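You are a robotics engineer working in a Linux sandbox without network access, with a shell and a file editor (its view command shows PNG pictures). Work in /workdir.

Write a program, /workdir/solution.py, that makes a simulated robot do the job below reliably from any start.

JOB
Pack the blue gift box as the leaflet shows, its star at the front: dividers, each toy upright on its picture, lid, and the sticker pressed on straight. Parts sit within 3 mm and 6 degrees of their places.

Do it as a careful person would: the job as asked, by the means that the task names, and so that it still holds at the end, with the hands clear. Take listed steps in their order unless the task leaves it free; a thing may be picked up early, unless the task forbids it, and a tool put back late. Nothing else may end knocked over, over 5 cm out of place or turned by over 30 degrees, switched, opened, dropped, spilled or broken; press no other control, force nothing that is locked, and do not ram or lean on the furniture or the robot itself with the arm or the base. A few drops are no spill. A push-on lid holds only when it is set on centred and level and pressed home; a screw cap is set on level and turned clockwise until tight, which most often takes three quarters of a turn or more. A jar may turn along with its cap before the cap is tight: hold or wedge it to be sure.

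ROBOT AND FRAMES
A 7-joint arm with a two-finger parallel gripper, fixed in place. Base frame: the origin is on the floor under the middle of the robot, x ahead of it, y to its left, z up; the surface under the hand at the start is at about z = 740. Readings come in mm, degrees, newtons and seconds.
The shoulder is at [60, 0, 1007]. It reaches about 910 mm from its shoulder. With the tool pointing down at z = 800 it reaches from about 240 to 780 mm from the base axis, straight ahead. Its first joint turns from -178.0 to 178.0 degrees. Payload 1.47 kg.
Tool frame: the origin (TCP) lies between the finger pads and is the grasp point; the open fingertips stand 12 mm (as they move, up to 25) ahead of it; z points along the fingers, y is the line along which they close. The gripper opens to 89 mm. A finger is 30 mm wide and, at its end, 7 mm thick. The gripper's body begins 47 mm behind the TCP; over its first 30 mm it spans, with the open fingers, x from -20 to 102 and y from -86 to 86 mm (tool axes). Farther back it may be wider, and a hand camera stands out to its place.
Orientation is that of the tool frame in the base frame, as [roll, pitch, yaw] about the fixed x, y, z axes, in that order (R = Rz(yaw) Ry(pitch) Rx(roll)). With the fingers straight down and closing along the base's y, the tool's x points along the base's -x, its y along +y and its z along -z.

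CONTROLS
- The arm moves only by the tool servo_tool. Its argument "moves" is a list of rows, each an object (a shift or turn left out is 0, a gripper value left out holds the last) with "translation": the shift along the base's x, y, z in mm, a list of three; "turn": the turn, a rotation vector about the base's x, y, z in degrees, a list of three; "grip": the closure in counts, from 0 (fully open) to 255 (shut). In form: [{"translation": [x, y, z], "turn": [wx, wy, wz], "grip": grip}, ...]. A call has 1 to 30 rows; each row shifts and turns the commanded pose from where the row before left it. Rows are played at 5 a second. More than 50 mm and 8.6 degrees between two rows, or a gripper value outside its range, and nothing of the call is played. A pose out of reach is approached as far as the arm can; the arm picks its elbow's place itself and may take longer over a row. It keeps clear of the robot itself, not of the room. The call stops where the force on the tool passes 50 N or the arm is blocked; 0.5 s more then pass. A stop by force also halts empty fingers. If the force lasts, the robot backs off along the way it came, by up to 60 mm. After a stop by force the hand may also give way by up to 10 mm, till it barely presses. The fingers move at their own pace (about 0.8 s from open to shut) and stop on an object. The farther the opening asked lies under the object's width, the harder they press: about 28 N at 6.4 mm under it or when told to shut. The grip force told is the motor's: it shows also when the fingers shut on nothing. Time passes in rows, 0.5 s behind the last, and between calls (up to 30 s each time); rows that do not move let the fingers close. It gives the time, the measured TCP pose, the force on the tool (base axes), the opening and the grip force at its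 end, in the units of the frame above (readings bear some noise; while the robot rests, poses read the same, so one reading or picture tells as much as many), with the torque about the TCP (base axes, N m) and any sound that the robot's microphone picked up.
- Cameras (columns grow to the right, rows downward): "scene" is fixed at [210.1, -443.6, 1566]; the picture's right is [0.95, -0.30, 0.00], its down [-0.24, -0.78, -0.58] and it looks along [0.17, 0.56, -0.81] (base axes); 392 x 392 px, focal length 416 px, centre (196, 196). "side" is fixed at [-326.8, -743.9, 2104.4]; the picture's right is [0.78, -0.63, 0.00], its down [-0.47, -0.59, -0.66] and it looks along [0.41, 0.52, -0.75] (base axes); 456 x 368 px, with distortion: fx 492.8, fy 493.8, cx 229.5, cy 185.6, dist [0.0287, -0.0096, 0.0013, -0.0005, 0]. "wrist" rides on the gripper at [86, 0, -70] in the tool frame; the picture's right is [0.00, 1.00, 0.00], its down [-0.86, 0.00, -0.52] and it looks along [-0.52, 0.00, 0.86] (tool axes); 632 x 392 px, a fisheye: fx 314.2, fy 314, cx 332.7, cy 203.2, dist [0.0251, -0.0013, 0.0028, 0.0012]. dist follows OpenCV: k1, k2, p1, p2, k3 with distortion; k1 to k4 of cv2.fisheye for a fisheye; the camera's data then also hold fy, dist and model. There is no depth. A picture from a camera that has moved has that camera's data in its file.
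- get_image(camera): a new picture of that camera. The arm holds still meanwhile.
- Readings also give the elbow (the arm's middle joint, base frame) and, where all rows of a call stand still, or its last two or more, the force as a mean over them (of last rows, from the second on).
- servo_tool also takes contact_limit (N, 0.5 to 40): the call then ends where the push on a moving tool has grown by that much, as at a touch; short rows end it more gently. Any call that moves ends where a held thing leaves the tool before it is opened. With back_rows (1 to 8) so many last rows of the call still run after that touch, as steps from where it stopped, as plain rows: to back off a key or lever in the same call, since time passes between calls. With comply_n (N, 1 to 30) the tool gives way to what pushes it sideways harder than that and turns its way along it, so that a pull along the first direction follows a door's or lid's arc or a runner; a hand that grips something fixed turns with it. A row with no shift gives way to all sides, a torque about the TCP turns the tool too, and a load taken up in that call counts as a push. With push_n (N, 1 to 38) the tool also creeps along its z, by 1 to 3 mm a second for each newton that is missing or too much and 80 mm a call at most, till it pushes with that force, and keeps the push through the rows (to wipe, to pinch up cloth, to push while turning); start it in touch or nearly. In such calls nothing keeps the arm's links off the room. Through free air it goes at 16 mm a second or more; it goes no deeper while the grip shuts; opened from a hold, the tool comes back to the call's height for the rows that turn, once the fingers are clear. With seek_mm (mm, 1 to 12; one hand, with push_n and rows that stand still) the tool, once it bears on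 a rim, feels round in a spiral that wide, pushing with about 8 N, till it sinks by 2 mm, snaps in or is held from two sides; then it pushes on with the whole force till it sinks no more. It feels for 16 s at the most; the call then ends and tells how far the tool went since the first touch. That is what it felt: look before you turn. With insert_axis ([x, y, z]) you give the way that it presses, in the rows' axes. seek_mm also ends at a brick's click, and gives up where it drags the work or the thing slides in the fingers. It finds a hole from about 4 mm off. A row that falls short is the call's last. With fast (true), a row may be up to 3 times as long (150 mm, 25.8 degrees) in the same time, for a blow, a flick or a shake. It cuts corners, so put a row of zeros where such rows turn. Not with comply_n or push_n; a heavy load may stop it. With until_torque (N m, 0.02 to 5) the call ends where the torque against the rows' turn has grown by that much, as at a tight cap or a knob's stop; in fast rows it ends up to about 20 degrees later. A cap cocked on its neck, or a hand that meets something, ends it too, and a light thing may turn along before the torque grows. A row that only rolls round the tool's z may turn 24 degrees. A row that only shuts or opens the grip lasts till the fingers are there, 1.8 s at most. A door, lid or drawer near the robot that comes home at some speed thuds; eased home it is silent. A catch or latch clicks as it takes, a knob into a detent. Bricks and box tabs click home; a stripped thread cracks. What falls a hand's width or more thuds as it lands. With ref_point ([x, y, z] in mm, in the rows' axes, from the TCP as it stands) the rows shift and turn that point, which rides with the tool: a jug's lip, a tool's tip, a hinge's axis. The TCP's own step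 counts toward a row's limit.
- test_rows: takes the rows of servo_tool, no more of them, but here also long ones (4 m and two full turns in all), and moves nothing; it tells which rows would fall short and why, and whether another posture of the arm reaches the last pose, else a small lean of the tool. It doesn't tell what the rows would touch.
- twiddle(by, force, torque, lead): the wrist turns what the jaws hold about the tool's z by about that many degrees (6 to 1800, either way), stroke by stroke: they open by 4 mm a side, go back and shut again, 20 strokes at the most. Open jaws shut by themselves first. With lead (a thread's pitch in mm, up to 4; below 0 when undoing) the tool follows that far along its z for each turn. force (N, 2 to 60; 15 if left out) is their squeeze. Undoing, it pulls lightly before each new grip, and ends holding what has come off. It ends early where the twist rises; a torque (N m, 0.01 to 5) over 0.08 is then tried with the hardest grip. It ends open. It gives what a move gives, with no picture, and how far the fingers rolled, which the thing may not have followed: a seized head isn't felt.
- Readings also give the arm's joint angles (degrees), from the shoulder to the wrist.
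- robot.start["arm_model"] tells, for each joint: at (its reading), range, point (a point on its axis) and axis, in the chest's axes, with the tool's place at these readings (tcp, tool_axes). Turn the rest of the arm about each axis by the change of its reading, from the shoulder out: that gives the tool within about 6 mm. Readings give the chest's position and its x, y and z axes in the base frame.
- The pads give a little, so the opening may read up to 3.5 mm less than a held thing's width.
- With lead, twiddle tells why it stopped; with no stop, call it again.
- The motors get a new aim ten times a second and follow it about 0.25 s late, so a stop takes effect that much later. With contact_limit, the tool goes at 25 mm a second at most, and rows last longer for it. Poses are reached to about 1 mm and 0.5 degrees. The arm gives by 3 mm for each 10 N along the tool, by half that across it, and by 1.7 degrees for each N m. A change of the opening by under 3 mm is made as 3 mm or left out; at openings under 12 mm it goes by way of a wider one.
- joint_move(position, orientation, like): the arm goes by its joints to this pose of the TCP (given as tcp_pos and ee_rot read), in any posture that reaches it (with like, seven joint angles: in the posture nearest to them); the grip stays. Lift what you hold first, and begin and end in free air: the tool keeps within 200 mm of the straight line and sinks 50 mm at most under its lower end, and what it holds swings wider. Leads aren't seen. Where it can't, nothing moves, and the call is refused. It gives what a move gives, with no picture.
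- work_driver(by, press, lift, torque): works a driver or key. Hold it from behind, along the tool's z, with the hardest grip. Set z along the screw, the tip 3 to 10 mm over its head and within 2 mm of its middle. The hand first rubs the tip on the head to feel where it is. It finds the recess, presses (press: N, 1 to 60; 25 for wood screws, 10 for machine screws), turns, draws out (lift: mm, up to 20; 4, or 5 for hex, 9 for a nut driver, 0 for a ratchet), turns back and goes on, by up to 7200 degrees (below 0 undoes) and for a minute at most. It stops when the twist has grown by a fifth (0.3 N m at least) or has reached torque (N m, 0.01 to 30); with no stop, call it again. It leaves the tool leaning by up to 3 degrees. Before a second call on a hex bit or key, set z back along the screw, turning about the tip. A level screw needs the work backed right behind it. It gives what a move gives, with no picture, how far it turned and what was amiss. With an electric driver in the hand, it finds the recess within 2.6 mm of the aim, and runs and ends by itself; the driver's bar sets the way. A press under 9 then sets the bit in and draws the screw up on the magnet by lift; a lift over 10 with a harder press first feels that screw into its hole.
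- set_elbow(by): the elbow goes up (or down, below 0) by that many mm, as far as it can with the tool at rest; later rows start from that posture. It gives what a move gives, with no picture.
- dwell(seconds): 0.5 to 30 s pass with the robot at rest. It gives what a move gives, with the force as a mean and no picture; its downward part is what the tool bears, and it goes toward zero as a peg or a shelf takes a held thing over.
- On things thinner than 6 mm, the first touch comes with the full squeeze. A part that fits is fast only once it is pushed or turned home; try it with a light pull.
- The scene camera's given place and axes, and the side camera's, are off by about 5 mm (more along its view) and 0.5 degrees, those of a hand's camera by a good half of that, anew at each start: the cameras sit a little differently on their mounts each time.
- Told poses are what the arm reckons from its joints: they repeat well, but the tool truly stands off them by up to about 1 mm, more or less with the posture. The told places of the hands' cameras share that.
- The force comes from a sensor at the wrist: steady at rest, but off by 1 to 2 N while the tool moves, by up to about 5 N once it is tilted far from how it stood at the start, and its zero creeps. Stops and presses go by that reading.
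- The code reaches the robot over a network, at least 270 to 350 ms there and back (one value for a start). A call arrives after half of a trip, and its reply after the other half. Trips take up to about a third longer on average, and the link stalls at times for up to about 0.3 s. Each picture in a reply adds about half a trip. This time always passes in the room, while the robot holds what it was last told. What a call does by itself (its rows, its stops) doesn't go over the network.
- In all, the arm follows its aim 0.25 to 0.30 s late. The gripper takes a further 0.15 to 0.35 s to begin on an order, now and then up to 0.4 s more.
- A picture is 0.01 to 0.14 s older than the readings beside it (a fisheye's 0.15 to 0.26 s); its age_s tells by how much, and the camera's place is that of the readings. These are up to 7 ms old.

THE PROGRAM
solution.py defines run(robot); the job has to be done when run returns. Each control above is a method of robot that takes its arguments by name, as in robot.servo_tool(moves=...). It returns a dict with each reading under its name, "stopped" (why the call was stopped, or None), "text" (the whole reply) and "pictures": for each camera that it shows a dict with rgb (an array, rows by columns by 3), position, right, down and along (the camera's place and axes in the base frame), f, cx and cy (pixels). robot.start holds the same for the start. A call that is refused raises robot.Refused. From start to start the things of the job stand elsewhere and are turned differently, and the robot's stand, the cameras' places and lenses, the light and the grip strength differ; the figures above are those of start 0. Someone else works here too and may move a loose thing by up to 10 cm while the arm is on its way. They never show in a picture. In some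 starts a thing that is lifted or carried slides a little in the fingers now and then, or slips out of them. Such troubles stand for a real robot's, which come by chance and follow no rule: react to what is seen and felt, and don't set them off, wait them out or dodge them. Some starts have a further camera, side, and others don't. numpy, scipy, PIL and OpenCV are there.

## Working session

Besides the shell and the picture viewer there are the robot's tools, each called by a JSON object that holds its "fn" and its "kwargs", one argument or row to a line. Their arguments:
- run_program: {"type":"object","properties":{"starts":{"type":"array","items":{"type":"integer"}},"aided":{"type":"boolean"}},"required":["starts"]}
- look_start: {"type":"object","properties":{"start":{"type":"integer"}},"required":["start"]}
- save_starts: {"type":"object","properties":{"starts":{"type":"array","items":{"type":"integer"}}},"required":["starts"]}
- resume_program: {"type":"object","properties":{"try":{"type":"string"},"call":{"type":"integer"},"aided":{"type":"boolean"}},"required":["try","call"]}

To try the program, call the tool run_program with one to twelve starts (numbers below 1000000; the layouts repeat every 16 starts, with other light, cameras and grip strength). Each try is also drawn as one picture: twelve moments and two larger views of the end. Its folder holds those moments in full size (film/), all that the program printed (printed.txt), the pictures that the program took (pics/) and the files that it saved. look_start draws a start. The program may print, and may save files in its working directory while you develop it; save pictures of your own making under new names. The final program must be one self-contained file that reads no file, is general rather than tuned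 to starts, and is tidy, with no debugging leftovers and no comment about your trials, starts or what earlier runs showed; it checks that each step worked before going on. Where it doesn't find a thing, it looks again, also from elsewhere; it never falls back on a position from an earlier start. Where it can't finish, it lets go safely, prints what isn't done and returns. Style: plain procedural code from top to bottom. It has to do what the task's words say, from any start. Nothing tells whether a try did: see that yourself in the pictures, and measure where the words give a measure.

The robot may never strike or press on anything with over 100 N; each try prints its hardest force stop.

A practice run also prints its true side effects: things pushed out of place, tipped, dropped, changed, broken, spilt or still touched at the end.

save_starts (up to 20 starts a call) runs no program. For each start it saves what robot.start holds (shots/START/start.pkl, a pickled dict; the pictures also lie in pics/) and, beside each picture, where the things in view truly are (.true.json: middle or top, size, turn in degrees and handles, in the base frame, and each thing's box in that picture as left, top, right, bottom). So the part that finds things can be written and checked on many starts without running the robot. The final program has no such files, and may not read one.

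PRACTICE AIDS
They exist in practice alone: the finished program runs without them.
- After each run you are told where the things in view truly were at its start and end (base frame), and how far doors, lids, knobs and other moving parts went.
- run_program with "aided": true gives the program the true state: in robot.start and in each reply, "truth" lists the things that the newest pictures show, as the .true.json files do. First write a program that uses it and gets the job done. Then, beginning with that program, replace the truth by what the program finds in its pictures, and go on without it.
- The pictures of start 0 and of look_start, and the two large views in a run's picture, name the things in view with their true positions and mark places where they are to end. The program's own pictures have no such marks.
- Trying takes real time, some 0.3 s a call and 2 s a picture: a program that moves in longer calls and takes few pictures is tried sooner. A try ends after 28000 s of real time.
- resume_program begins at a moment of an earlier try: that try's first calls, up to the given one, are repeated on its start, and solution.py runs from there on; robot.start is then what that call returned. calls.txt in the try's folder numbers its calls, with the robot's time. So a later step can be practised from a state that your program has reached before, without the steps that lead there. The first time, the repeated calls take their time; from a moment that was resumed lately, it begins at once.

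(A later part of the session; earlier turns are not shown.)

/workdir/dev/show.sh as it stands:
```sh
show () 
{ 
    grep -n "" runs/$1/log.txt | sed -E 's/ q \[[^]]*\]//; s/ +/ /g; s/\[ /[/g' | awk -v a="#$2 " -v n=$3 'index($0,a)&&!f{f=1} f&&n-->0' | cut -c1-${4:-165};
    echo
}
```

```bash
cd /workdir; . dev/show.sh; grep -n "find_toy .*ERR\|TROUBLE\|sink -\?[0-9]\|HELD wooden" runs/031_start205/log.txt | sed -E 's/ +/ /g; s/\[ /[/g' | cut -c1-130 | sed -n 5,70p; show 031_start205 430 26 150
```

```text
275:#200 p029 line_up<pack_toy HELD wooden rocket [-0.2 0.2 35.2] tilt 1 w 22.0
281: sink -0.2
290: find_toy rocket 1.0 ERR [0.7 -0.7] true [1.6 -0.2]
307:#224 p032 line_up<pack_toy HELD wooden tree [-0.2 1.5 35.7] tilt 1 w 18.8
313: sink 0.1
322: find_toy tree 2.3 ERR [2.2 -0.8] true [2.7 -1.3]
323:TROUBLE the tree is not on its picture
332: find_toy tree 2.3 ERR [2.1 -0.9] true [2.7 -1.3]
341:#248 p035 line_up<pack_toy HELD wooden tree [0.2 0.9 34.1] tilt 0 w 18.8
347: sink -0.7
356: find_toy tree 0.2 ERR [-0.2 -0.1] true [0.5 -0.7]
373:#272 p038 line_up<pack_toy HELD wooden skittle [0.4 0.7 34.9] tilt 1 w 17.2
379: sink -0.6
388: find_toy skittle 2.0 ERR [1.9 -0.6] true [2.3 -1. ]
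405:#296 p041 line_up<pack_toy HELD wooden toadstool [0.8 -0.4 35.3] tilt 0 w 31.2
411: sink -0.6
420: find_toy toadstool 0.4 ERR [0.4 -0.2] true [1.1 0.5]
449:#330 p047 line_up<pack_toy HELD wooden lighthouse [1.2 0.5 35. ] tilt 0 w 19.2
455: sink -0.6
464: find_toy lighthouse 1.7 ERR [1.7 -0. ] true [2.1 0.8]
481:#354 p050 line_up<pack_toy HELD wooden bell [0.2 -0.1 35.4] tilt 0 w 12.8
487: sink 0.0
496: find_toy bell 0.5 ERR [0.3 0.3] true [1. 0.2]
513:#378 p053 line_up<pack_toy HELD wooden tower [0.3 1. 37.4] tilt 4 w 27.2
519: sink 0.4
528: find_toy tower 1.9 ERR [1.3 -1.4] true [1.2 -1.1]
545:#402 p056 line_up<pack_toy HELD wooden cupcake [-0. -0.3 36.2] tilt 0 w 21.6
551: sink 0.3
560: find_toy cupcake 2.4 ERR [2.3 -0.5] true [2.2 -0.7]
561:TROUBLE the cupcake is not on its picture
570: find_toy cupcake 1.6 ERR [1.4 -0.8] true [2.3 -0.7]
587:#432 p060 line_up<pack_toy HELD wooden drum [0.6 0.6 42.2] tilt 5 w 32.0
593: sink 0.9
602: find_toy drum 2.2 ERR [2.2 -0.3] true [1.9 -0.3]
603:TROUBLE the drum is not on its picture
612: find_toy drum 2.2 ERR [2.1 -0.5] true [1.9 -0.4]
617:TROUBLE the fingers met something at the drum
626: find_toy drum 2.0 ERR [2. -0.3] true [2.6 0.4]
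631:TROUBLE the fingers met something at the drum
640: find_toy drum 2.2 ERR [2.2 -0.6] true [2.1 -0.5]
645:TROUBLE the fingers met something at the drum
654: find_toy drum 2.4 ERR [2.3 -0.5] true [2.1 -0.5]
659:TROUBLE the fingers met something at the drum
668: find_toy drum 2.1 ERR [2. -0.6] true [2.1 -0.6]
677:#496 p067 line_up<pack_toy HELD wooden drum [0.5 2.8 40.8] tilt 0 w 32.0
683: sink -0.1
692: find_toy drum 5.8 ERR [5.7 1.1] true [5.7 0.3]
693:TROUBLE the drum is not on its picture
585: #430 806s swing<travel<line_up [288.3, 490.5, 928.5] F [0.0, 0.0, -0.6] w 32.0
586: #431 807s move<travel<line_up [288.7, 490.5, 894.1] F [0.0, 0.0, -0.7] w 32.0
587:#432 p060 line_up<pack_toy HELD wooden drum [0.6 0.6 42.2] tilt 5 w 32.0
588: measure_load drum [0. 0. 39.9] [180. 0. 180.]
589: refit box [290.8 559.2 739.2] [0. 0. 43.1] d [-0.7 -0.9 0. ] q 0.78 TRUE [290.0, 560.0, 771.0] 43.0 tilt 0
590: #433 809s move<pack_toy [288.3, 489.1, 870.0] F [0.2, 0.0, -1.0] w 32.0
591: #434 814s move<sink<pack_toy [288.3, 488.8, 815.4] F [0.2, 0.0, -0.4] w 32.0
592: #435 816s move<sink<pack_toy [288.9, 489.1, 809.8] F [0.2, 0.1, -0.1] w 32.0 STOP 9: the force on the tool changed by
593: sink 0.9
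594: #436 818s grip<let_go<pack_toy [288.9, 489.2, 809.8] F [0.3, 0.0, -0.4] w 40.4
595: #437 820s move<lift<let_go [288.3, 488.7, 838.2] F [0.3, -0.2, -0.3] w 40.4
596: #438 821s move<lift<let_go [288.2, 489.1, 887.6] F [0.0, 0.0, -0.5] w 40.4
597: #439 823s grip<open_to<locate [288.3, 489.1, 887.9] F [0.0, -0.1, -0.5] w 60.4
598: #440 825s move<travel<locate [292.7, 426.6, 856.5] F [0.0, 0.5, -0.5] w 60.4
599:#441 p061 locate<find_toy<pack_toy 
600: refit drum [285.3 486.7 769.2] [0. 0. 43.1] d [1.9 0.3 0. ] q 0.88 TRUE [285.0, 487.0, 767.0] 11.0 tilt 0
601: refit box [290. 559.5 739.2] [0. 0. 43.2] d [-0.4 0.7 0. ] q 1.00 TRUE [290.0, 560.0, 771.0] 43.0 tilt 0
602: find_toy drum 2.2 ERR [2.2 -0.3] true [1.9 -0.3]
603:TROUBLE the drum is not on its picture
604: #442 827s grip<let_go<free_hand [292.6, 426.6, 856.5] F [-0.1, 0.0, -0.3] w 70.4
605: #443 829s move<lift<let_go [292.1, 426.7, 884.0] F [-0.3, 0.0, -0.6] w 70.4
606: #444 830s move<lift<let_go [292.1, 426.6, 933.7] F [-0.2, -0.3, -0.4] w 70.4
607: #445 832s grip<open_to<locate [292.0, 426.7, 934.2] F [-0.2, -0.2, -0.6] w 60.4
608: #446 834s move<travel<locate [323.1, 442.0, 856.2] F [0.0, -0.1, -0.4] w 60.4
609:#447 p062 locate<find_toy<pack_toy 
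610: refit drum [285.4 486.5 769.2] [0. 0. 43.1] d [-0.1 -0.2 0. ] q 0.89 TRUE [285.0, 487.0, 767.0] 11.0 tilt 0
```

```bash
cd /workdir; ls; wc -l src/*; cat mk.sh; cat src/a_head.py src/b_vision.py
```

```text
__pycache__
common_x.py
dev
ex1.py
ex2.py
ex3.py
ex4.py
ex5.py
ex6.py
ex7.py
mk.sh
mont.py
pics
runs
shots
solution.py
src
src_bak1
start0
truth_tab.py
v
   77 src/a_head.py
  308 src/b_vision.py
  189 src/c_find.py
  137 src/d_move.py
  464 src/e_steps.py
   39 src/f_main.py
 1214 total
#!/bin/bash
cd /workdir; cat src/a_head.py src/b_vision.py src/c_find.py src/d_move.py src/e_steps.py $( [ -f src/f_main.py ] && echo src/f_main.py ) "$@" > solution.py; python3 -m py_compile solution.py; wc -l solution.py
"""Packs the blue gift box: dividers, nine toys, lid and sticker.

Everything is found with the wrist camera. Lengths are in mm and angles in degrees.
A pose is a pair (place, axes) in the base frame.
"""
from functools import partial
from itertools import product

import cv2
import numpy as np
from scipy.optimize import linear_sum_assignment
from scipy.spatial.transform import Rotation

UP = np.array([0.0, 0.0, 1.0])
SHOULDER = np.array([60.0, 0.0, 1007.0])
CAMERA = np.array([86.2, 0.0, -70.25]), Rotation.from_euler('ZX', [90, -31.15], True).as_matrix()

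# Colour classes: log(R/G), log(G/B) and log brightness against the table, then their spreads.
COLOURS = {
    'wood': (0.12, 0.27, 0.0, 0.04, 0.06, 0.35),
    'white': (0.0, 0.07, 0.25, 0.04, 0.07, 0.4),
    'dark': (-0.05, -0.05, -1.05, 0.07, 0.09, 0.35),
    'blue': (-0.26, -0.5, -0.45, 0.13, 0.15, 0.5),
    'yellow': (0.19, 1.0, 0.0, 0.06, 0.35, 0.45),
    'red': (0.98, 0.12, -0.5, 0.25, 0.12, 0.5),
    'green': (-0.65, 0.5, -0.5, 0.2, 0.12, 0.5),
    'teal': (-0.7, 0.02, -0.3, 0.25, 0.09, 0.5),
    'purple': (0.32, -0.44, -0.45, 0.09, 0.14, 0.4),
    'pink': (0.46, -0.2, 0.05, 0.12, 0.08, 0.4),
    'orange': (0.58, 0.72, -0.1, 0.1, 0.18, 0.4),
    'brown': (0.31, 0.35, -0.55, 0.06, 0.12, 0.35),
}
CLASS = {name: k for k, name in enumerate(COLOURS)}

# Toys are turned shapes: (height, radius) along the outline and (upper height, colour) of the bands.
TOYS = {
    'skittle': ([(0, 11.8), (11, 15), (30.5, 7.5), (38, 7), (40, 8.2), (44, 8.7), (47.5, 7.8), (50, 5.4), (53, 1)],
                [(35, 'red'), (38.5, 'white'), (54, 'red')]),
    'tree': ([(0, 13.6), (6, 13.6), (6.1, 18), (20, 10.5), (21.5, 14.5), (34, 8.3), (36, 9), (45, 9), (53, 0.5)],
             [(6, 'brown'), (54, 'green')]),
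    'rocket': ([(0, 17), (13, 11), (42, 11), (48, 7), (53, 1)],
               [(13, 'red'), (42, 'blue'), (54, 'white')]),
    'bell': ([(0, 18.5), (8, 13.5), (22, 11.5), (27, 6), (29, 5), (37, 6.3), (47, 6.3), (51, 3)],
             [(29, 'yellow'), (54, 'brown')]),
    'lighthouse': ([(0, 16), (35, 11), (35.1, 8.7), (45, 8.7), (45.1, 9.7), (52.5, 0.5)],
                   [(11.5, 'white'), (19.5, 'red'), (35.1, 'white'), (45, 'yellow'), (54, 'dark')]),
    'toadstool': ([(0, 12.5), (33, 8), (33.1, 16), (40, 16), (48.5, 8), (52, 1)],
                  [(33, 'white'), (54, 'orange')]),
    'drum': ([(0, 16), (5.5, 16), (5.6, 14.3), (40.5, 14.3), (40.6, 16), (45.3, 16), (45.4, 13.5), (46.3, 13.5)],
             [(5.5, 'yellow'), (40.5, 'purple'), (45.4, 'yellow'), (54, 'white')]),
    'cupcake': ([(0, 12), (19.5, 16.5), (19.6, 17.3), (29.5, 16.7), (31, 12), (41, 10.5), (43.5, 4), (47, 4.8), (52.5, 1)],
                [(19.5, 'white'), (44, 'pink'), (54, 'red')]),
    'tower': ([(0, 15.3), (6, 15.3), (8, 11.5), (36, 11.5), (36.1, 14), (45, 14), (45.1, 11), (53, 0.5)],
              [(36, 'teal'), (45.1, 'white'), (54, 'teal')]),
}
DIVIDERS = {'long divider': (169, 'white'), 'short divider': (151, 'yellow')}
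CELLS = [(x, y) for y in (49.5, 0, -49.5) for x in (55.5, 0, -55.5)]
# How far above a toy's foot the fingertips take it.
GRIP_HEIGHT = {'drum': 41.0, 'tower': 40.0, 'toadstool': 38.0}
STICKER_HEIGHT = 75.5

# Spreads of a fit (shift and turn in the thing's own axes) for a thing that stands on something level.
STANDING = (15, 15, 0, 0, 0, 8)

W = {'table': 740.0, 'mount': np.zeros(6), 'wood': np.array([150.0, 132.0, 100.0]),
     'seen': {}, 'fallen': {}, 'closed': False}
ARM = {}
LOAD = {}


class Trouble(Exception):
    """A step did not work out."""


def require(fine, trouble):
    if not fine:
        raise Trouble(trouble)


# ---------------------------------------------------------------- geometry

def turn(vector):
    return Rotation.from_rotvec(vector, degrees=True).as_matrix()


def about_z(angle):
    return turn(angle * UP)


def unit(v):
    return v / np.linalg.norm(v, axis=-1, keepdims=True)


def wrap(angle):
    return (angle + 180) % 360 - 180


def heading(v):
    return np.degrees(np.arctan2(v[1], v[0]))


def tilt(pose):
    return np.degrees(np.arccos(np.clip(pose[1][2, 2], -1, 1)))


def upright(x, y, height, yaw=0.0):
    return np.array([x, y, W['table'] + height]), about_z(yaw)


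def outward(pose, points):
    """Points of a pose's own frame, in the base frame."""
    return np.asarray(points, float) @ pose[1].T + pose[0]


def inward(pose, points):
    return (np.asarray(points, float) - pose[0]) @ pose[1]


def compose(pose, local):
    return outward(pose, local[0]), pose[1] @ local[1]


def inverse(pose):
    return -pose[0] @ pose[1], pose[1].T


def raised(pose, height):
    return pose[0] + height * UP, pose[1]


def apart(a, b):
    """The distance and the angle between two poses."""
    return np.linalg.norm(a[0] - b[0]), np.degrees(Rotation.from_matrix(a[1] @ b[1].T).magnitude())


def nudged(pose, change):
    """The pose after a shift and a turn in its own axes."""
    return outward(pose, change[:3]), pose[1] @ turn(change[3:6])


def grid(xs, ys, zs=(0,)):
    return np.stack(np.meshgrid(xs, ys, zs, indexing='ij'), -1).reshape(-1, 3).astype(float)


def tip_reach(width):
    """How far the fingertips stand ahead of the TCP."""
    return np.interp(width, [0, 6, 11, 22, 33, 44, 67, 89], [24.4, 25.1, 25.4, 25.4, 24.9, 23.7, 19.6, 12.2])


# ---------------------------------------------------------------- pictures

def eye(view):
    return compose(nudged(view['tool'], W['mount']), CAMERA)


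def project(view, points):
    q = inward(eye(view), points)
    off = np.hypot(q[..., 0], q[..., 1]) + 1e-9
    angle = np.minimum(np.arctan2(off, q[..., 2]), 1.4)
    bent = angle * np.polyval(view['lens'], angle * angle)
    return q[..., :2] * (bent / off)[..., None] * view['focal'] + view['centre']


def sample(image, pixels):
    flat = pixels.reshape(-1, 2)
    padded = np.resize(flat, (len(flat) // 1024 + 1, 1024, 2)).astype(np.float32)
    values = cv2.remap(image, padded, None, cv2.INTER_LINEAR)
    return values.reshape((-1,) + image.shape[2:])[:len(flat)].reshape(pixels.shape[:-1] + image.shape[2:])


def features(rgb):
    logs = np.log(np.maximum(rgb, 0) + 10)
    return np.stack([logs[..., 0] - logs[..., 1], logs[..., 1] - logs[..., 2], np.log(rgb.mean(-1) + 10)], -1)


def sharpened(rgb):
    """Gives each pixel the colour of its calmest neighbour, so that few mixed colours stay along the edges."""
    unrest = sum(cv2.Sobel(rgb, -1, k, 1 - k) ** 2 for k in (0, 1)).sum(-1)
    shifts = [(i, j) for i in (0, -1, 1) for j in (0, -1, 1)]
    calmest = np.argmin([np.roll(unrest, shift, (0, 1)) for shift in shifts], axis=0)
    return np.choose(calmest[..., None], [np.roll(rgb, shift, (0, 1)) for shift in shifts])


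def make_view(picture, width):
    """A picture with its camera, a likelihood map for each colour class and a mask of what the fingers leave free."""
    axes = Rotation.from_matrix(np.array([picture['right'], picture['down'], picture['along']]).T).as_matrix()
    tool = compose((np.array(picture['position'], float), axes), inverse(CAMERA))
    view = {'tool': tool,
            'lens': np.append(np.array(picture['dist'][:4])[::-1], 1.0),
            'focal': np.array([picture['f'], picture['fy']]),
            'centre': np.array([picture['cx'], picture['cy']]) - 0.5}
    rgb = cv2.GaussianBlur(picture['rgb'].astype(np.float32), (0, 0), 0.6)
    raw = features(rgb)
    wood = (abs(raw[..., 0] - 0.13) < 0.11) & (abs(raw[..., 1] - 0.31) < 0.13) & (rgb[..., 1] > 55)
    if wood.mean() > 0.03:
        W['wood'] = np.median(rgb[wood], axis=0)
    view['rgb'] = rgb * (np.array([150, 132, 100]) / W['wood']).astype(np.float32)
    seen = features(sharpened(view['rgb'])) - np.float32([0, 0, np.log(137)])
    table = np.float32(list(COLOURS.values()))
    odds = np.array([(1 + (((seen - row[:3]) / row[3:]) ** 2).sum(-1) / 5) ** -4 / row[3:].prod() ** 0.5
                     for row in table])
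    free = np.ones(rgb.shape[:2], np.uint8)
    tip = tip_reach(width)
    for side in (-1, 1):
        for inner, outer, ahead in ((-0.5, 8.5, 0), (0, 14, 16), (0, 30, 36)):
            part = grid((-18, 17), side * (width / 2 + np.array([inner, outer])), (tip + 1 - ahead, -47))
            hull = cv2.convexHull(np.round(project(view, outward(tool, part))).astype(np.int32))
            cv2.fillConvexPoly(free, hull, 0)
    view['free'] = (free * (rgb.max(-1) > 4)).astype(np.float32)
    view['class'] = (odds / odds.sum(0)).astype(np.float32)
    return view


# ---------------------------------------------------------------- fitting edges

def edge(start, end, out, colour, step=4.0):
    """Rows (point, tangent, outward direction, class) along a straight edge that has the colour inside."""
    start, end = np.array(start, float), np.array(end, float)
    count = max(3, int(np.linalg.norm(end - start) / step))
    points = start + (np.arange(count)[:, None] + 0.5) / count * (end - start)
    return np.hstack([points, np.tile([*unit(end - start), *out, CLASS[colour]], (count, 1))])


def block_outline(low, high, colour, camera, step=4.0):
    """The outline of a block as it is seen from a camera place given in the block's frame."""
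    ends, rows = np.array([low, high], float), []
    for along in range(3):
        a, b = (along + 1) % 3, (along + 2) % 3
        for i, j in ((0, 0), (0, 1), (1, 0), (1, 1)):
            corners = ends.copy()
            corners[:, a], corners[:, b] = ends[i, a], ends[j, b]
            out = np.zeros(3)
            out[a], out[b] = 2 * i - 1, 2 * j - 1
            facing = (camera - corners[0]) * out > 0
            if facing[a] != facing[b]:
                rows.append(edge(corners[0], corners[1], out, colour, step))
    return np.vstack(rows)


def find_edges(view, pose, rows, reach):
    """Seeks each edge point up to reach pixels across its edge. Gives those found and how many are in sight."""
    points = outward(pose, rows[:, :3])
    pixels = project(view, points)
    tangent = unit(project(view, points + 0.2 * rows[:, 3:6] @ pose[1].T) - pixels)
    normal = tangent[:, ::-1] * [1, -1]
    normal *= np.sign(((project(view, points + 0.2 * rows[:, 6:9] @ pose[1].T) - pixels) * normal).sum(1))[:, None]
    steps = np.arange(-reach - 2, reach + 2.1, 0.5)
    line = pixels[:, None] + steps[:, None] * normal[:, None]
    inside = np.zeros(line.shape[:2])
    for k in np.unique(rows[:, 9]).astype(int):
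        inside[rows[:, 9] == k] = sample(view['class'][k], line[rows[:, 9] == k])
    free = sample(view['free'], line) > 0.99
    drop = (inside[:, :-8] + inside[:, 1:-7] - inside[:, 7:-1] - inside[:, 8:]) / 2 * free[:, :-8] * free[:, 8:]
    best = (drop * (1 - 0.3 * (steps[4:-4] / reach) ** 2)).argmax(1)
    found = drop[np.arange(len(rows)), best] > 0.4
    offset = steps[4:-4][best]
    near = np.arange(-2.5, 2.6, 0.5)
    for _ in range(2):
        colours = sample(view['rgb'], pixels[:, None] + (offset[:, None] + near)[..., None] * normal[:, None])
        contrast = colours[:, :2].mean(1) - colours[:, -2:].mean(1)
        slope = np.maximum((-np.diff(colours, axis=1) * contrast[:, None]).sum(2), 0) ** 2 + 1e-9
        offset = offset + slope @ (near[1:] - 0.25) / slope.sum(1)
    in_sight = free[:, len(steps) // 2].sum()
    return rows[found, :3], (pixels + offset[:, None] * normal)[found], normal[found], in_sight


def robust_solve(residuals, x, spread, scale):
    """Gauss-Newton on pixel residuals that leaves outliers aside. spread is the prior; 0 fixes a value."""
    free = np.flatnonzero(spread)
    x = x.copy()
    for _ in range(4):
        r = residuals(x)
        slope = np.array([(residuals(x + 0.05 * np.eye(len(x))[k]) - r) / 0.05 for k in free]).T
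        weight = 1 / (1 + (r / scale) ** 2) ** 2
        normal = slope.T @ (slope * weight[:, None]) + np.diag(1 / spread[free] ** 2)
        x[free] -= np.linalg.solve(normal, slope.T @ (weight * r) + x[free] / spread[free] ** 2)
    return x, residuals(x), np.sqrt(np.diag(np.linalg.inv(normal)))


def fit_edges(views, model, pose, spread, reach=12):
    """Fits a pose to edges. model(camera place) gives them; spread has six more values to fit the camera's mount.

    Gives the pose, the share of the edges in sight that agree with it and how uncertain its fitted values are.
    """
    spread = np.array(spread, float)
    mount = W['mount'].copy()
    x = np.zeros(len(spread))

    def placed(values):
        if len(values) > 6:
            W['mount'] = mount + values[6:]
        return nudged(pose, values)

    def residuals(values):
        now = placed(values)
        return np.concatenate([((project(view, outward(now, points)) - pixels) * normals).sum(1)
                               for view, (points, pixels, normals, _) in zip(views, hits)])

    for limit in (reach, reach, reach / 2, 3, 2):
        now = placed(x)
        hits = [find_edges(view, now, model(inward(now, eye(view)[0])), round(limit)) for view in views]
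        x, errors, doubt = robust_solve(residuals, x, spread, limit / 2)
    return placed(x), (abs(errors) < 1.2).sum() / max(sum(hit[3] for hit in hits), 10), doubt


# ---------------------------------------------------------------- matching colours

def toy_rings(kind):
    """Rings along a toy's outline, about its middle, and the class of each band between two of them."""
    outline, bands = np.array(TOYS[kind][0]), TOYS[kind][1]
    tops = np.array([top for top, _ in bands])
    heights = np.union1d(outline[:, 0], tops[:-1])
    circle = np.array([about_z(angle)[:, 0] for angle in range(0, 360, 15)])
    rings = np.interp(heights, *outline.T)[:, None, None] * circle + (heights - 26)[:, None, None] * UP
    return rings, [CLASS[bands[k][1]] for k in np.searchsorted(tops, heights[1:] - 0.01)]


def window(view, place, size):
    """The part of a view about a place, at size mm to a pixel: what each class gains and weighs at each pixel."""
    camera = eye(view)[0]
    axes = np.linalg.svd((place - camera)[None])[2][[1, 2]]
    axes = np.vstack([axes, unit(place - camera)]).T
    span = np.arange(-55, 55, size)
    pixels = project(view, place + grid(span, span)[:, [1, 0]] @ axes[:, :2].T)
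    weights = sample(view['free'], pixels) * np.where(np.arange(len(CLASS)) == CLASS['white'], 0.4, 1.0)[:, None]
    gains = (2 * np.array([sample(layer, pixels) for layer in view['class']]) - 1) * weights
    return {'eye': (camera, axes), 'focal': np.linalg.norm(place - camera) / size, 'centre': 55 / size,
            'shape': (len(span), len(span)), 'gains': gains, 'weights': weights}


def cover(rings, classes, pose, part):
    """Paints a toy into a window. Gives what its colours gain there and the weight of the pixels that it covers."""
    seen = inward(part['eye'], outward(pose, rings))
    pixels = np.int32(16 * (seen[..., :2] / seen[..., 2:] * part['focal'] + part['centre']))
    canvas = np.zeros(part['shape'], np.uint8)
    middles = (rings[1:, 0, 2] + rings[:-1, 0, 2]) / 2
    for k in np.argsort(-abs(middles - inward(pose, part['eye'][0])[2])):
        cv2.fillConvexPoly(canvas, cv2.convexHull(pixels[k:k + 2].reshape(-1, 2)), classes[k], shift=4)
    painted = np.flatnonzero(canvas)
    where = canvas.ravel()[painted], painted
    return part['gains'][where].sum(), part['weights'][where].sum()


def fit_toy(views, kind, pose, spread, size=0.5):
    """Moves a toy, within the spread in its own axes, until it covers its colours. Gives the pose and the agreement."""
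    spread = np.array(spread, float)
    rings, classes = toy_rings(kind)
    parts = [window(view, pose[0], size) for view in views]
    moves = np.diag([1, 1, 1, 2.5, 2.5, 2.5])[spread > 0]
    pairs = [a + sign * b for k, a in enumerate(moves) for b in moves[:k] for sign in (-1, 1)]
    moves = np.vstack([moves] + pairs)

    def worth(change):
        gain, weight = np.sum([cover(rings, classes, nudged(pose, change), part) for part in parts], axis=0) * size ** 2
        return gain - 5 * ((change / np.maximum(spread, 1e-6)) ** 2).sum(), gain / max(weight, 300 * len(views))

    x = np.zeros(6)
    best = worth(x)
    for step in size * np.array([8, 4, 2, 1, 0.5]):
        for _ in range(10):
            before = best
            for change in np.vstack([moves, -moves]):
                tried = worth(x + step * change)
                if tried[0] > best[0]:
                    x, best = x + step * change, tried
            if best is before:
                break
    return nudged(pose, x), best[1]


def centre_toy(view, kind, pose):
    """Seen from straight above, a standing toy is a set of circles. Gives the pose at their centre, and their roundness."""
    camera = eye(view)[0]
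    widest = max(radius * (camera[2] - pose[0][2]) / (camera[2] - pose[0][2] + 26 - height)
                 for height, radius in TOYS[kind][0])
    spokes = np.array([about_z(angle)[:, 0] for angle in range(0, 360, 10)])
    logs = np.log(view['rgb'] + 10)
    place = pose[0]
    for step, count in ((1.2, 8), (0.3, 4), (0.1, 3)):
        places = place + step * grid(range(-count, count + 1), range(-count, count + 1))
        circles = np.arange(3, widest + 2.5, max(step, 0.4))[:, None, None] * spokes
        slopes = np.diff(sample(logs, project(view, places[:, None, None] + circles)), axis=1)
        even = (slopes.mean(2) ** 2).sum((1, 2))
        place = places[even.argmax()]
    return (place, pose[1]), even.max() / (slopes[even.argmax()] ** 2).mean(1).sum()
```

```bash
cd /workdir; cat src/c_find.py src/d_move.py
```

```text
# ---------------------------------------------------------------- models

def lid_edges(camera):
    rows = [block_outline((-92, -83, 0), (92, 83, 22), 'blue', camera)]
    for a in (-1, 1):
        for b in (-1, 1):
            rows.append(edge((a * 8.25, b * 25, 22), (a * 8.25, b * 80, 22), (-a, 0, 0), 'blue'))
            rows.append(edge((a * 58, b * 8.25, 22), (a * 89, b * 8.25, 22), (0, -b, 0), 'blue'))
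    rows = np.vstack(rows)
    return rows[(abs(rows[:, 0]) > 8) & (abs(rows[:, 1]) > 8)]


def box_edges(camera):
    if W['closed']:
        rows = lid_edges(camera - 44 * UP)
        return rows[rows[:, 2] > 1] + np.append(44 * UP, np.zeros(7))
    return block_outline((-88, -79, 0), (88, 79, 62), 'blue', camera)


def divider_edges(kind, camera):
    """The rim of a divider's top edge, about the middle of that edge. From close by, only the camera's end of it."""
    length, colour = DIVIDERS[kind]
    end = length / 2
    rows = [edge((1 - end, 1.5 * side, 0), (end - 1, 1.5 * side, 0), (0, side, 0), colour, 2) for side in (-1, 1)]
    rows += [edge((side * end, -0.8, 0), (side * end, 0.8, 0), (side, 0, 0), colour, 0.16) for side in (-1, 1)]
    rows = np.vstack(rows)
    return rows if camera[2] > 130 else rows[rows[:, 0] * np.sign(camera[0]) > end - 10]


def sticker_edges(camera):
    rows = [edge((22 * a, low, 0), (22 * a, high, 0), (a, 0, 0), 'white', 2) for a in (-1, 1)
            for low, high in ((-27, -6), (7, 27))]
    return np.vstack(rows + [edge((-21, 28 * b, 0), (21, 28 * b, 0), (0, b, 0), 'white', 2) for b in (-1, 1)])


def free_end_edges(camera):
    rows = sticker_edges(camera)
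    return rows[rows[:, 1] > 0]


def frame_marks(x, y):
    return np.vstack([grid(np.arange(-x, x, 3), (-y, y)), grid((-x, x), np.arange(-y, y, 3))])


def pattern(kind):
    """How a thing looks from above: a height, the span of yaws, and (marks, classes, weight) terms."""
    if kind == 'box' and W['closed']:
        return 65, *pattern('lid')[1:]
    if kind == 'box':
        return 55, 180, [(frame_marks(86, 77), ['blue'], 0.6),
                         (grid(range(-60, 61, 6), range(-54, 55, 6)), ['white'], 0.5)]
    if kind == 'lid':
        cross = np.vstack([grid(range(-84, 85, 3), (-3, 3)), grid((-3, 3), range(-75, 76, 3))])
        quarters = grid(np.r_[-84:-17:6, 18:85:6], np.r_[-78:-17:6, 18:79:6])
        return 22, 180, [(quarters, ['blue'], 0.6), (cross, ['yellow'], 0.4), (frame_marks(102, 93), ['blue'], -0.4)]
    if kind == 'sticker':
        feeder = np.vstack([grid(range(-39, 40, 6), range(36, 80, 6)), grid((-39, -30, 30, 39), range(12, 36, 6))])
        return STICKER_HEIGHT, 360, [(frame_marks(18, 24), ['white', 'pink'], 0.4), (feeder, ['dark'], 0.4),
                                     (grid(range(-12, 13, 3), range(-21, -2, 3)), ['pink'], 0.6),
                                     (grid((-33, 33), range(-27, -8, 3)), ['white'], -0.3)]
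    if kind in DIVIDERS:
        length, colour = DIVIDERS[kind]
        xs = np.arange(6 - length / 2, length / 2 - 5, 3)
        return 41, 180, [(grid(xs, (0,)), [colour], 1.0), (grid(xs, (-12, 12)), ['white', 'blue', 'dark'], -1.0),
                         (grid(xs, (-6, 6)), [colour], -0.4),
                         (grid((-length / 2 - 8, length / 2 + 8), (0,)), [colour], -0.2)]
    colours = sorted({colour for _, colour in TOYS[kind][1]})
    disc, ring = grid(range(-15, 16, 3), range(-15, 16, 3)), frame_marks(33, 33)
    terms = [(disc, [colour], 8.0) for colour in colours if colour not in ('white', 'brown')]
    return 26, 1, terms + [(disc, colours, 0.6), (ring, colours, -0.6), (ring, ['wood'], 0.6)]


# ---------------------------------------------------------------- searching

def clearness(view, points):
    """How well a view shows these points: near, steep and free of the fingers."""
    way = eye(view)[0] - points
    distance = np.linalg.norm(way, axis=-1)
    return sample(view['free'], project(view, points)) * (way[..., 2] / distance) ** 2 * (300 / distance) ** 2


def best_views(views, point, count):
    spots = point + grid((-25, 0, 25), (-25, 0, 25))
    return sorted(views, key=lambda view: -clearness(view, spots).min())[:count]


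def scan(views, kind, count, taken=()):
    """The likeliest places of a thing on a plan of the table that is made from the views."""
    height, span, terms = pattern(kind)
    xs = np.arange(-840, 840, 3.0)
    plan = grid(xs + 60, xs, (W['table'] + height,)).reshape(len(xs), len(xs), 3)
    weights = [clearness(view, plan) ** 3 for view in views]
    pixels = [project(view, plan) for view in views]
    layers = [sum(w * sample(sum(view['class'][CLASS[name]] for name in names), at)
                  for view, w, at in zip(views, weights, pixels)) / (sum(weights) + 1e-4) for _, names, _ in terms]
    layers = [cv2.GaussianBlur(layer.astype(np.float32), (0, 0), 0.5) for layer in layers]
    best, yaws = np.full(plan.shape[:2], -1.0), np.zeros(plan.shape[:2])
    for yaw in np.arange(0, span, 2.5 if kind in DIVIDERS else 6):
        score = 0
        for (marks, _, weight), layer in zip(terms, layers):
            cells = np.round(marks @ about_z(yaw).T / 3).astype(int)[:, :2]
            half = abs(cells).max()
            kernel = np.zeros((2 * half + 1,) * 2, np.float32)
            np.add.at(kernel, tuple((cells + half).T), weight / len(marks))
            score = score + np.minimum(cv2.filter2D(layer, -1, kernel), 1 if weight <= 1 else 0.6 / (len(terms) - 3))
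        yaws[score > best] = yaw
        best = np.maximum(best, score)
    best[np.hypot(xs[:, None], xs) > 840] = -1
    for pose, half in taken:
        best[(abs(inward(pose, plan)[..., :2]) < half).all(-1)] = -1
    found = []
    for _ in range(count):
        i, j = np.unravel_index(best.argmax(), best.shape)
        found.append(((plan[i, j].copy(), about_z(yaws[i, j])), best[i, j]))
        near = abs(inward(found[-1][0], plan))
        best[(near[..., 0] < (120 if kind in DIVIDERS else 27)) & (near[..., 1] < 27)] = -1
    return found


def within_box(place):
    return (abs(inward(W['seen']['box'], place)[:2]) < (85, 76)).all()


def refit(views, kind, pose, spread, reach=12):
    """The pose of a thing after fitting it to the views, or None where they don't show it there."""
    if kind in TOYS:
        rough, agreement = fit_toy(views, kind, pose, (*spread[:5], 0))
        if agreement > 0.25 and apart(rough, pose)[0] > 6:
            return rough
        pose, roundness = centre_toy(views[0], kind, pose)
        return pose if roundness > 0.5 and (agreement > 0.25 or within_box(pose[0])) else None
    models = {'box': box_edges, 'lid': lid_edges, 'sticker': sticker_edges, 'free end': free_end_edges}
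    model = models.get(kind, partial(divider_edges, kind))
    pose, agreement, doubt = fit_edges(views, model, pose, spread, reach)
    return pose if agreement > 0.5 else None


def seek(views, kind, taken=()):
    """Where the views show a thing on the table, the likeliest place first."""
    found = []
    for pose, score in scan(views, kind, 6 if kind in TOYS else 3, taken):
        near = best_views(views, pose[0], 2)
        if kind in TOYS:
            fits = [fit_toy([view], kind, pose, (15, 15, 0, 0, 0, 0), 1.0) for view in near]
            pose, agreement = max(fits, key=lambda fit: fit[1])
            score = (score + agreement) / 2 - 0.13
        elif kind in ('box', 'lid') and score > 0.45:
            base = outward(pose, (0, 0, W['table'] - pose[0][2]))
            fits = [fit_edges(near, box_edges if kind == 'box' else lid_edges, (base, pose[1] @ about_z(yaw)),
                              (15, 15, 2, 0, 0, 8), 14) for yaw in (0, 90)]
            pose, score, _ = max(fits, key=lambda fit: fit[1])
        if score > 0.3:
            found.append((pose, score))
    return sorted(found, key=lambda one: -one[1])


def match(view, points, classes):
    """For each set of points, how well their colours agree with the view, from -1 to 1."""
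    pixels = project(view, points)
    gain = np.full(pixels.shape[:-1], -1.0)
    for k in np.unique(classes):
        gain[..., classes == k] += 2 * sample(view['class'][k], pixels[..., classes == k, :])
    weight = np.where(classes == CLASS['white'], 0.4, 1.0)
    return gain * sample(view['free'], pixels) @ weight / weight.sum()


def read_floor(views, box):
    """The box's pose with its star at the front, and the cell whose picture shows each toy."""
    floor_view = best_views(views, box[0], 1)[0]
    readings = []
    for yaw in (0, 180):
        pose = box[0], box[1] @ about_z(yaw)
        scores = []
        for outline, bands in TOYS.values():
            spots = grid(range(-18, 19), range(1, 53))
            spots = spots[abs(spots[:, 0]) < np.interp(spots[:, 1], *np.array(outline).T, right=0)]
            band = np.searchsorted([top for top, _ in bands], spots[:, 1])
            marks = np.array([(spots - [0, 26.5, 0]) * 0.735 + [x, y, 4] for x, y in CELLS])
            classes = np.array([CLASS[colour] for _, colour in bands])[band]
            scores.append(match(floor_view, outward(pose, marks), classes))
        _, cells = linear_sum_assignment(scores, maximize=True)
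        star = outward(pose, grid(range(-4, 5, 2), (-79,), range(24, 43, 2)))
        shown = [sample(view['class'][CLASS['yellow']] * view['free'], project(view, star)).mean()
                 for view in views if inward(pose, eye(view)[0])[1] < -160]
        readings.append((np.array(scores)[range(9), cells].mean() + max(shown, default=0), pose, cells))
    _, pose, cells = max(readings, key=lambda reading: reading[0])
    return pose, {kind: CELLS[cell] for cell, kind in sorted(zip(cells, TOYS))}


# ---------------------------------------------------------------- moving

def pointing(yaw, pitch=0.0):
    """Tool axes with the fingers down and the camera looking toward yaw; pitch raises its gaze."""
    return about_z(yaw) @ turn([0, -pitch, 0]) @ np.diag([-1.0, 1.0, -1.0])


def bearing(place):
    return heading(place - SHOULDER)


def polar(angle, radius, height):
    return np.append(SHOULDER[:2], W['table'] + height) + about_z(angle)[:, 0] * radius


def camera_at(place, height, axes):
    """The tool pose that has the camera at a height straight above a place."""
    return np.append(place[:2], W['table'] + height) - axes @ (CAMERA[0] + W['mount'][:3]), axes


def overhead(place, height, offset, pitch):
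    """A tool pose from which the camera gazes at a place; offset is its yaw against the bearing."""
    axes = pointing(bearing(place) + offset, pitch)
    gaze = axes @ CAMERA[1][:, 2]
    return camera_at(place + gaze * (height - 30) / gaze[2], height, axes)


def tips_at(place, axes, width):
    """The tool pose that has the fingertips at a place."""
    return place - tip_reach(width) * axes[:, 2], axes


def roll(pose):
    """About what the last joint reads at a tool pose."""
    return wrap(bearing(pose[0]) - heading(pose[1][:, 1]) - 90)


def easy_yaw(place, yaw):
    """Of yaw and its opposite, the one that keeps the last joint nearer its middle."""
    return yaw + 180 * (abs(roll((place, pointing(yaw)))) > 90)


def stretch(pose):
    """How far the wrist is from the shoulder at a tool pose."""
    along = pose[1][:, 2]
    flange = pose[0] - 247 * along - SHOULDER
    return np.linalg.norm(flange - 76 * unit(flange - along * (flange @ along)))


def reachable(pose):
    """The pose, drawn in toward the robot as far as the arm needs."""
    while stretch(pose) > 638:
        pose = pose[0] - 3 * about_z(bearing(pose[0]))[:, 0], pose[1]
    return pose


def note(reply, asked=None):
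    """Keeps the readings and the pose that the arm is commanded to, and notices a lost load. True where nothing stopped."""
    pose = np.array(reply['tcp_pos'], float), Rotation.from_euler('xyz', reply['ee_rot'], True).as_matrix()
    arrived = asked and not reply['stopped'] and np.less(apart(pose, asked), (2.5, 1.5)).all()
    ARM.update(pose=pose, aim=asked if arrived else pose, width=reply['width'])
    if LOAD and (ARM['width'] < LOAD['narrowest'] or 'left the tool' in str(reply['stopped'])):
        kind = LOAD['kind']
        W['fallen'][kind] = outward(pose, LOAD['held'][0])
        LOAD.clear()
        raise Trouble(f'the {kind} slipped out of the fingers')
    return not reply['stopped']


def follow(robot, poses, step, **limits):
    """Goes through the poses on straight lines, step mm to a row. True where nothing stopped the tool."""
    rows = []
    for start, end in zip([ARM['aim']] + poses, poses):
        shift = end[0] - start[0]
        spin = Rotation.from_matrix(end[1] @ start[1].T).as_rotvec(degrees=True)
        count = int(max(np.linalg.norm(shift) / step, np.linalg.norm(spin) / 8)) + 1
        rows += [{'translation': (shift / count).tolist(), 'turn': (spin / count).tolist()}] * count
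    return all(note(robot.servo_tool(moves=rows[k:k + 30], **limits), poses[-1]) for k in range(0, len(rows), 30))


def move(robot, pose, step=45.0, **limits):
    return follow(robot, [pose], step, **limits)


def lift(robot, height, step=45.0, **limits):
    return move(robot, reachable(raised(ARM['aim'], height)), step, **limits)


def grip(robot, opening):
    counts = np.interp(opening, [0, 6.1, 10.7, 22.1, 32.8, 44.1, 66.8, 88.8], [255, 240, 224, 192, 160, 128, 64, 0])
    note(robot.servo_tool(moves=[{'grip': round(float(counts))}]), ARM['aim'])


def open_to(robot, opening):
    """Sets the opening of fingers that hold nothing."""
    if not LOAD and abs(ARM['width'] - opening) > 2:
        grip(robot, opening)


def swing(robot, pose):
    """Goes by the joints, on an arc about the robot, and ends with the elbow up."""
    sweep = bearing(pose[0]) - bearing(ARM['pose'][0])
    legs = int(abs(sweep) / 75) + 1
    for leg in range(1, legs + 1):
        back = sweep * (leg / legs - 1)
        radius = np.hypot(*(pose[0] - SHOULDER)[:2]) if leg == legs else 430
        stop = polar(bearing(pose[0]) + back, radius, pose[0][2] - W['table']), about_z(back) @ pose[1]
        like = [bearing(stop[0]), 10, 0, 115, 0, 60, roll(stop)]
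        angles = Rotation.from_matrix(stop[1]).as_euler('xyz', degrees=True)
        try:
            clear = note(robot.joint_move(position=stop[0].tolist(), orientation=angles.tolist(),
                                          like=[float(angle) for angle in like]), stop)
        except robot.Refused:
            clear = move(robot, stop)
        require(clear, 'the arm met something on its way')


def travel(robot, pose):
    """Goes to a pose above the things on the table."""
    distance, angle = apart(ARM['pose'], pose)
    if distance > 130 or angle > 45:
        level = W['table'] + 190
        if ARM['pose'][0][2] < level - 15:
            lift(robot, level - ARM['pose'][0][2])
        swing(robot, reachable(raised(pose, max(level - pose[0][2], 0))))
    require(move(robot, reachable(pose)), 'the arm met something on its way')


def look(robot):
    return make_view(robot.get_image(camera='wrist')['pictures']['wrist'], ARM['width'])


def look_from(robot, pose):
    travel(robot, pose)
    return look(robot)
```

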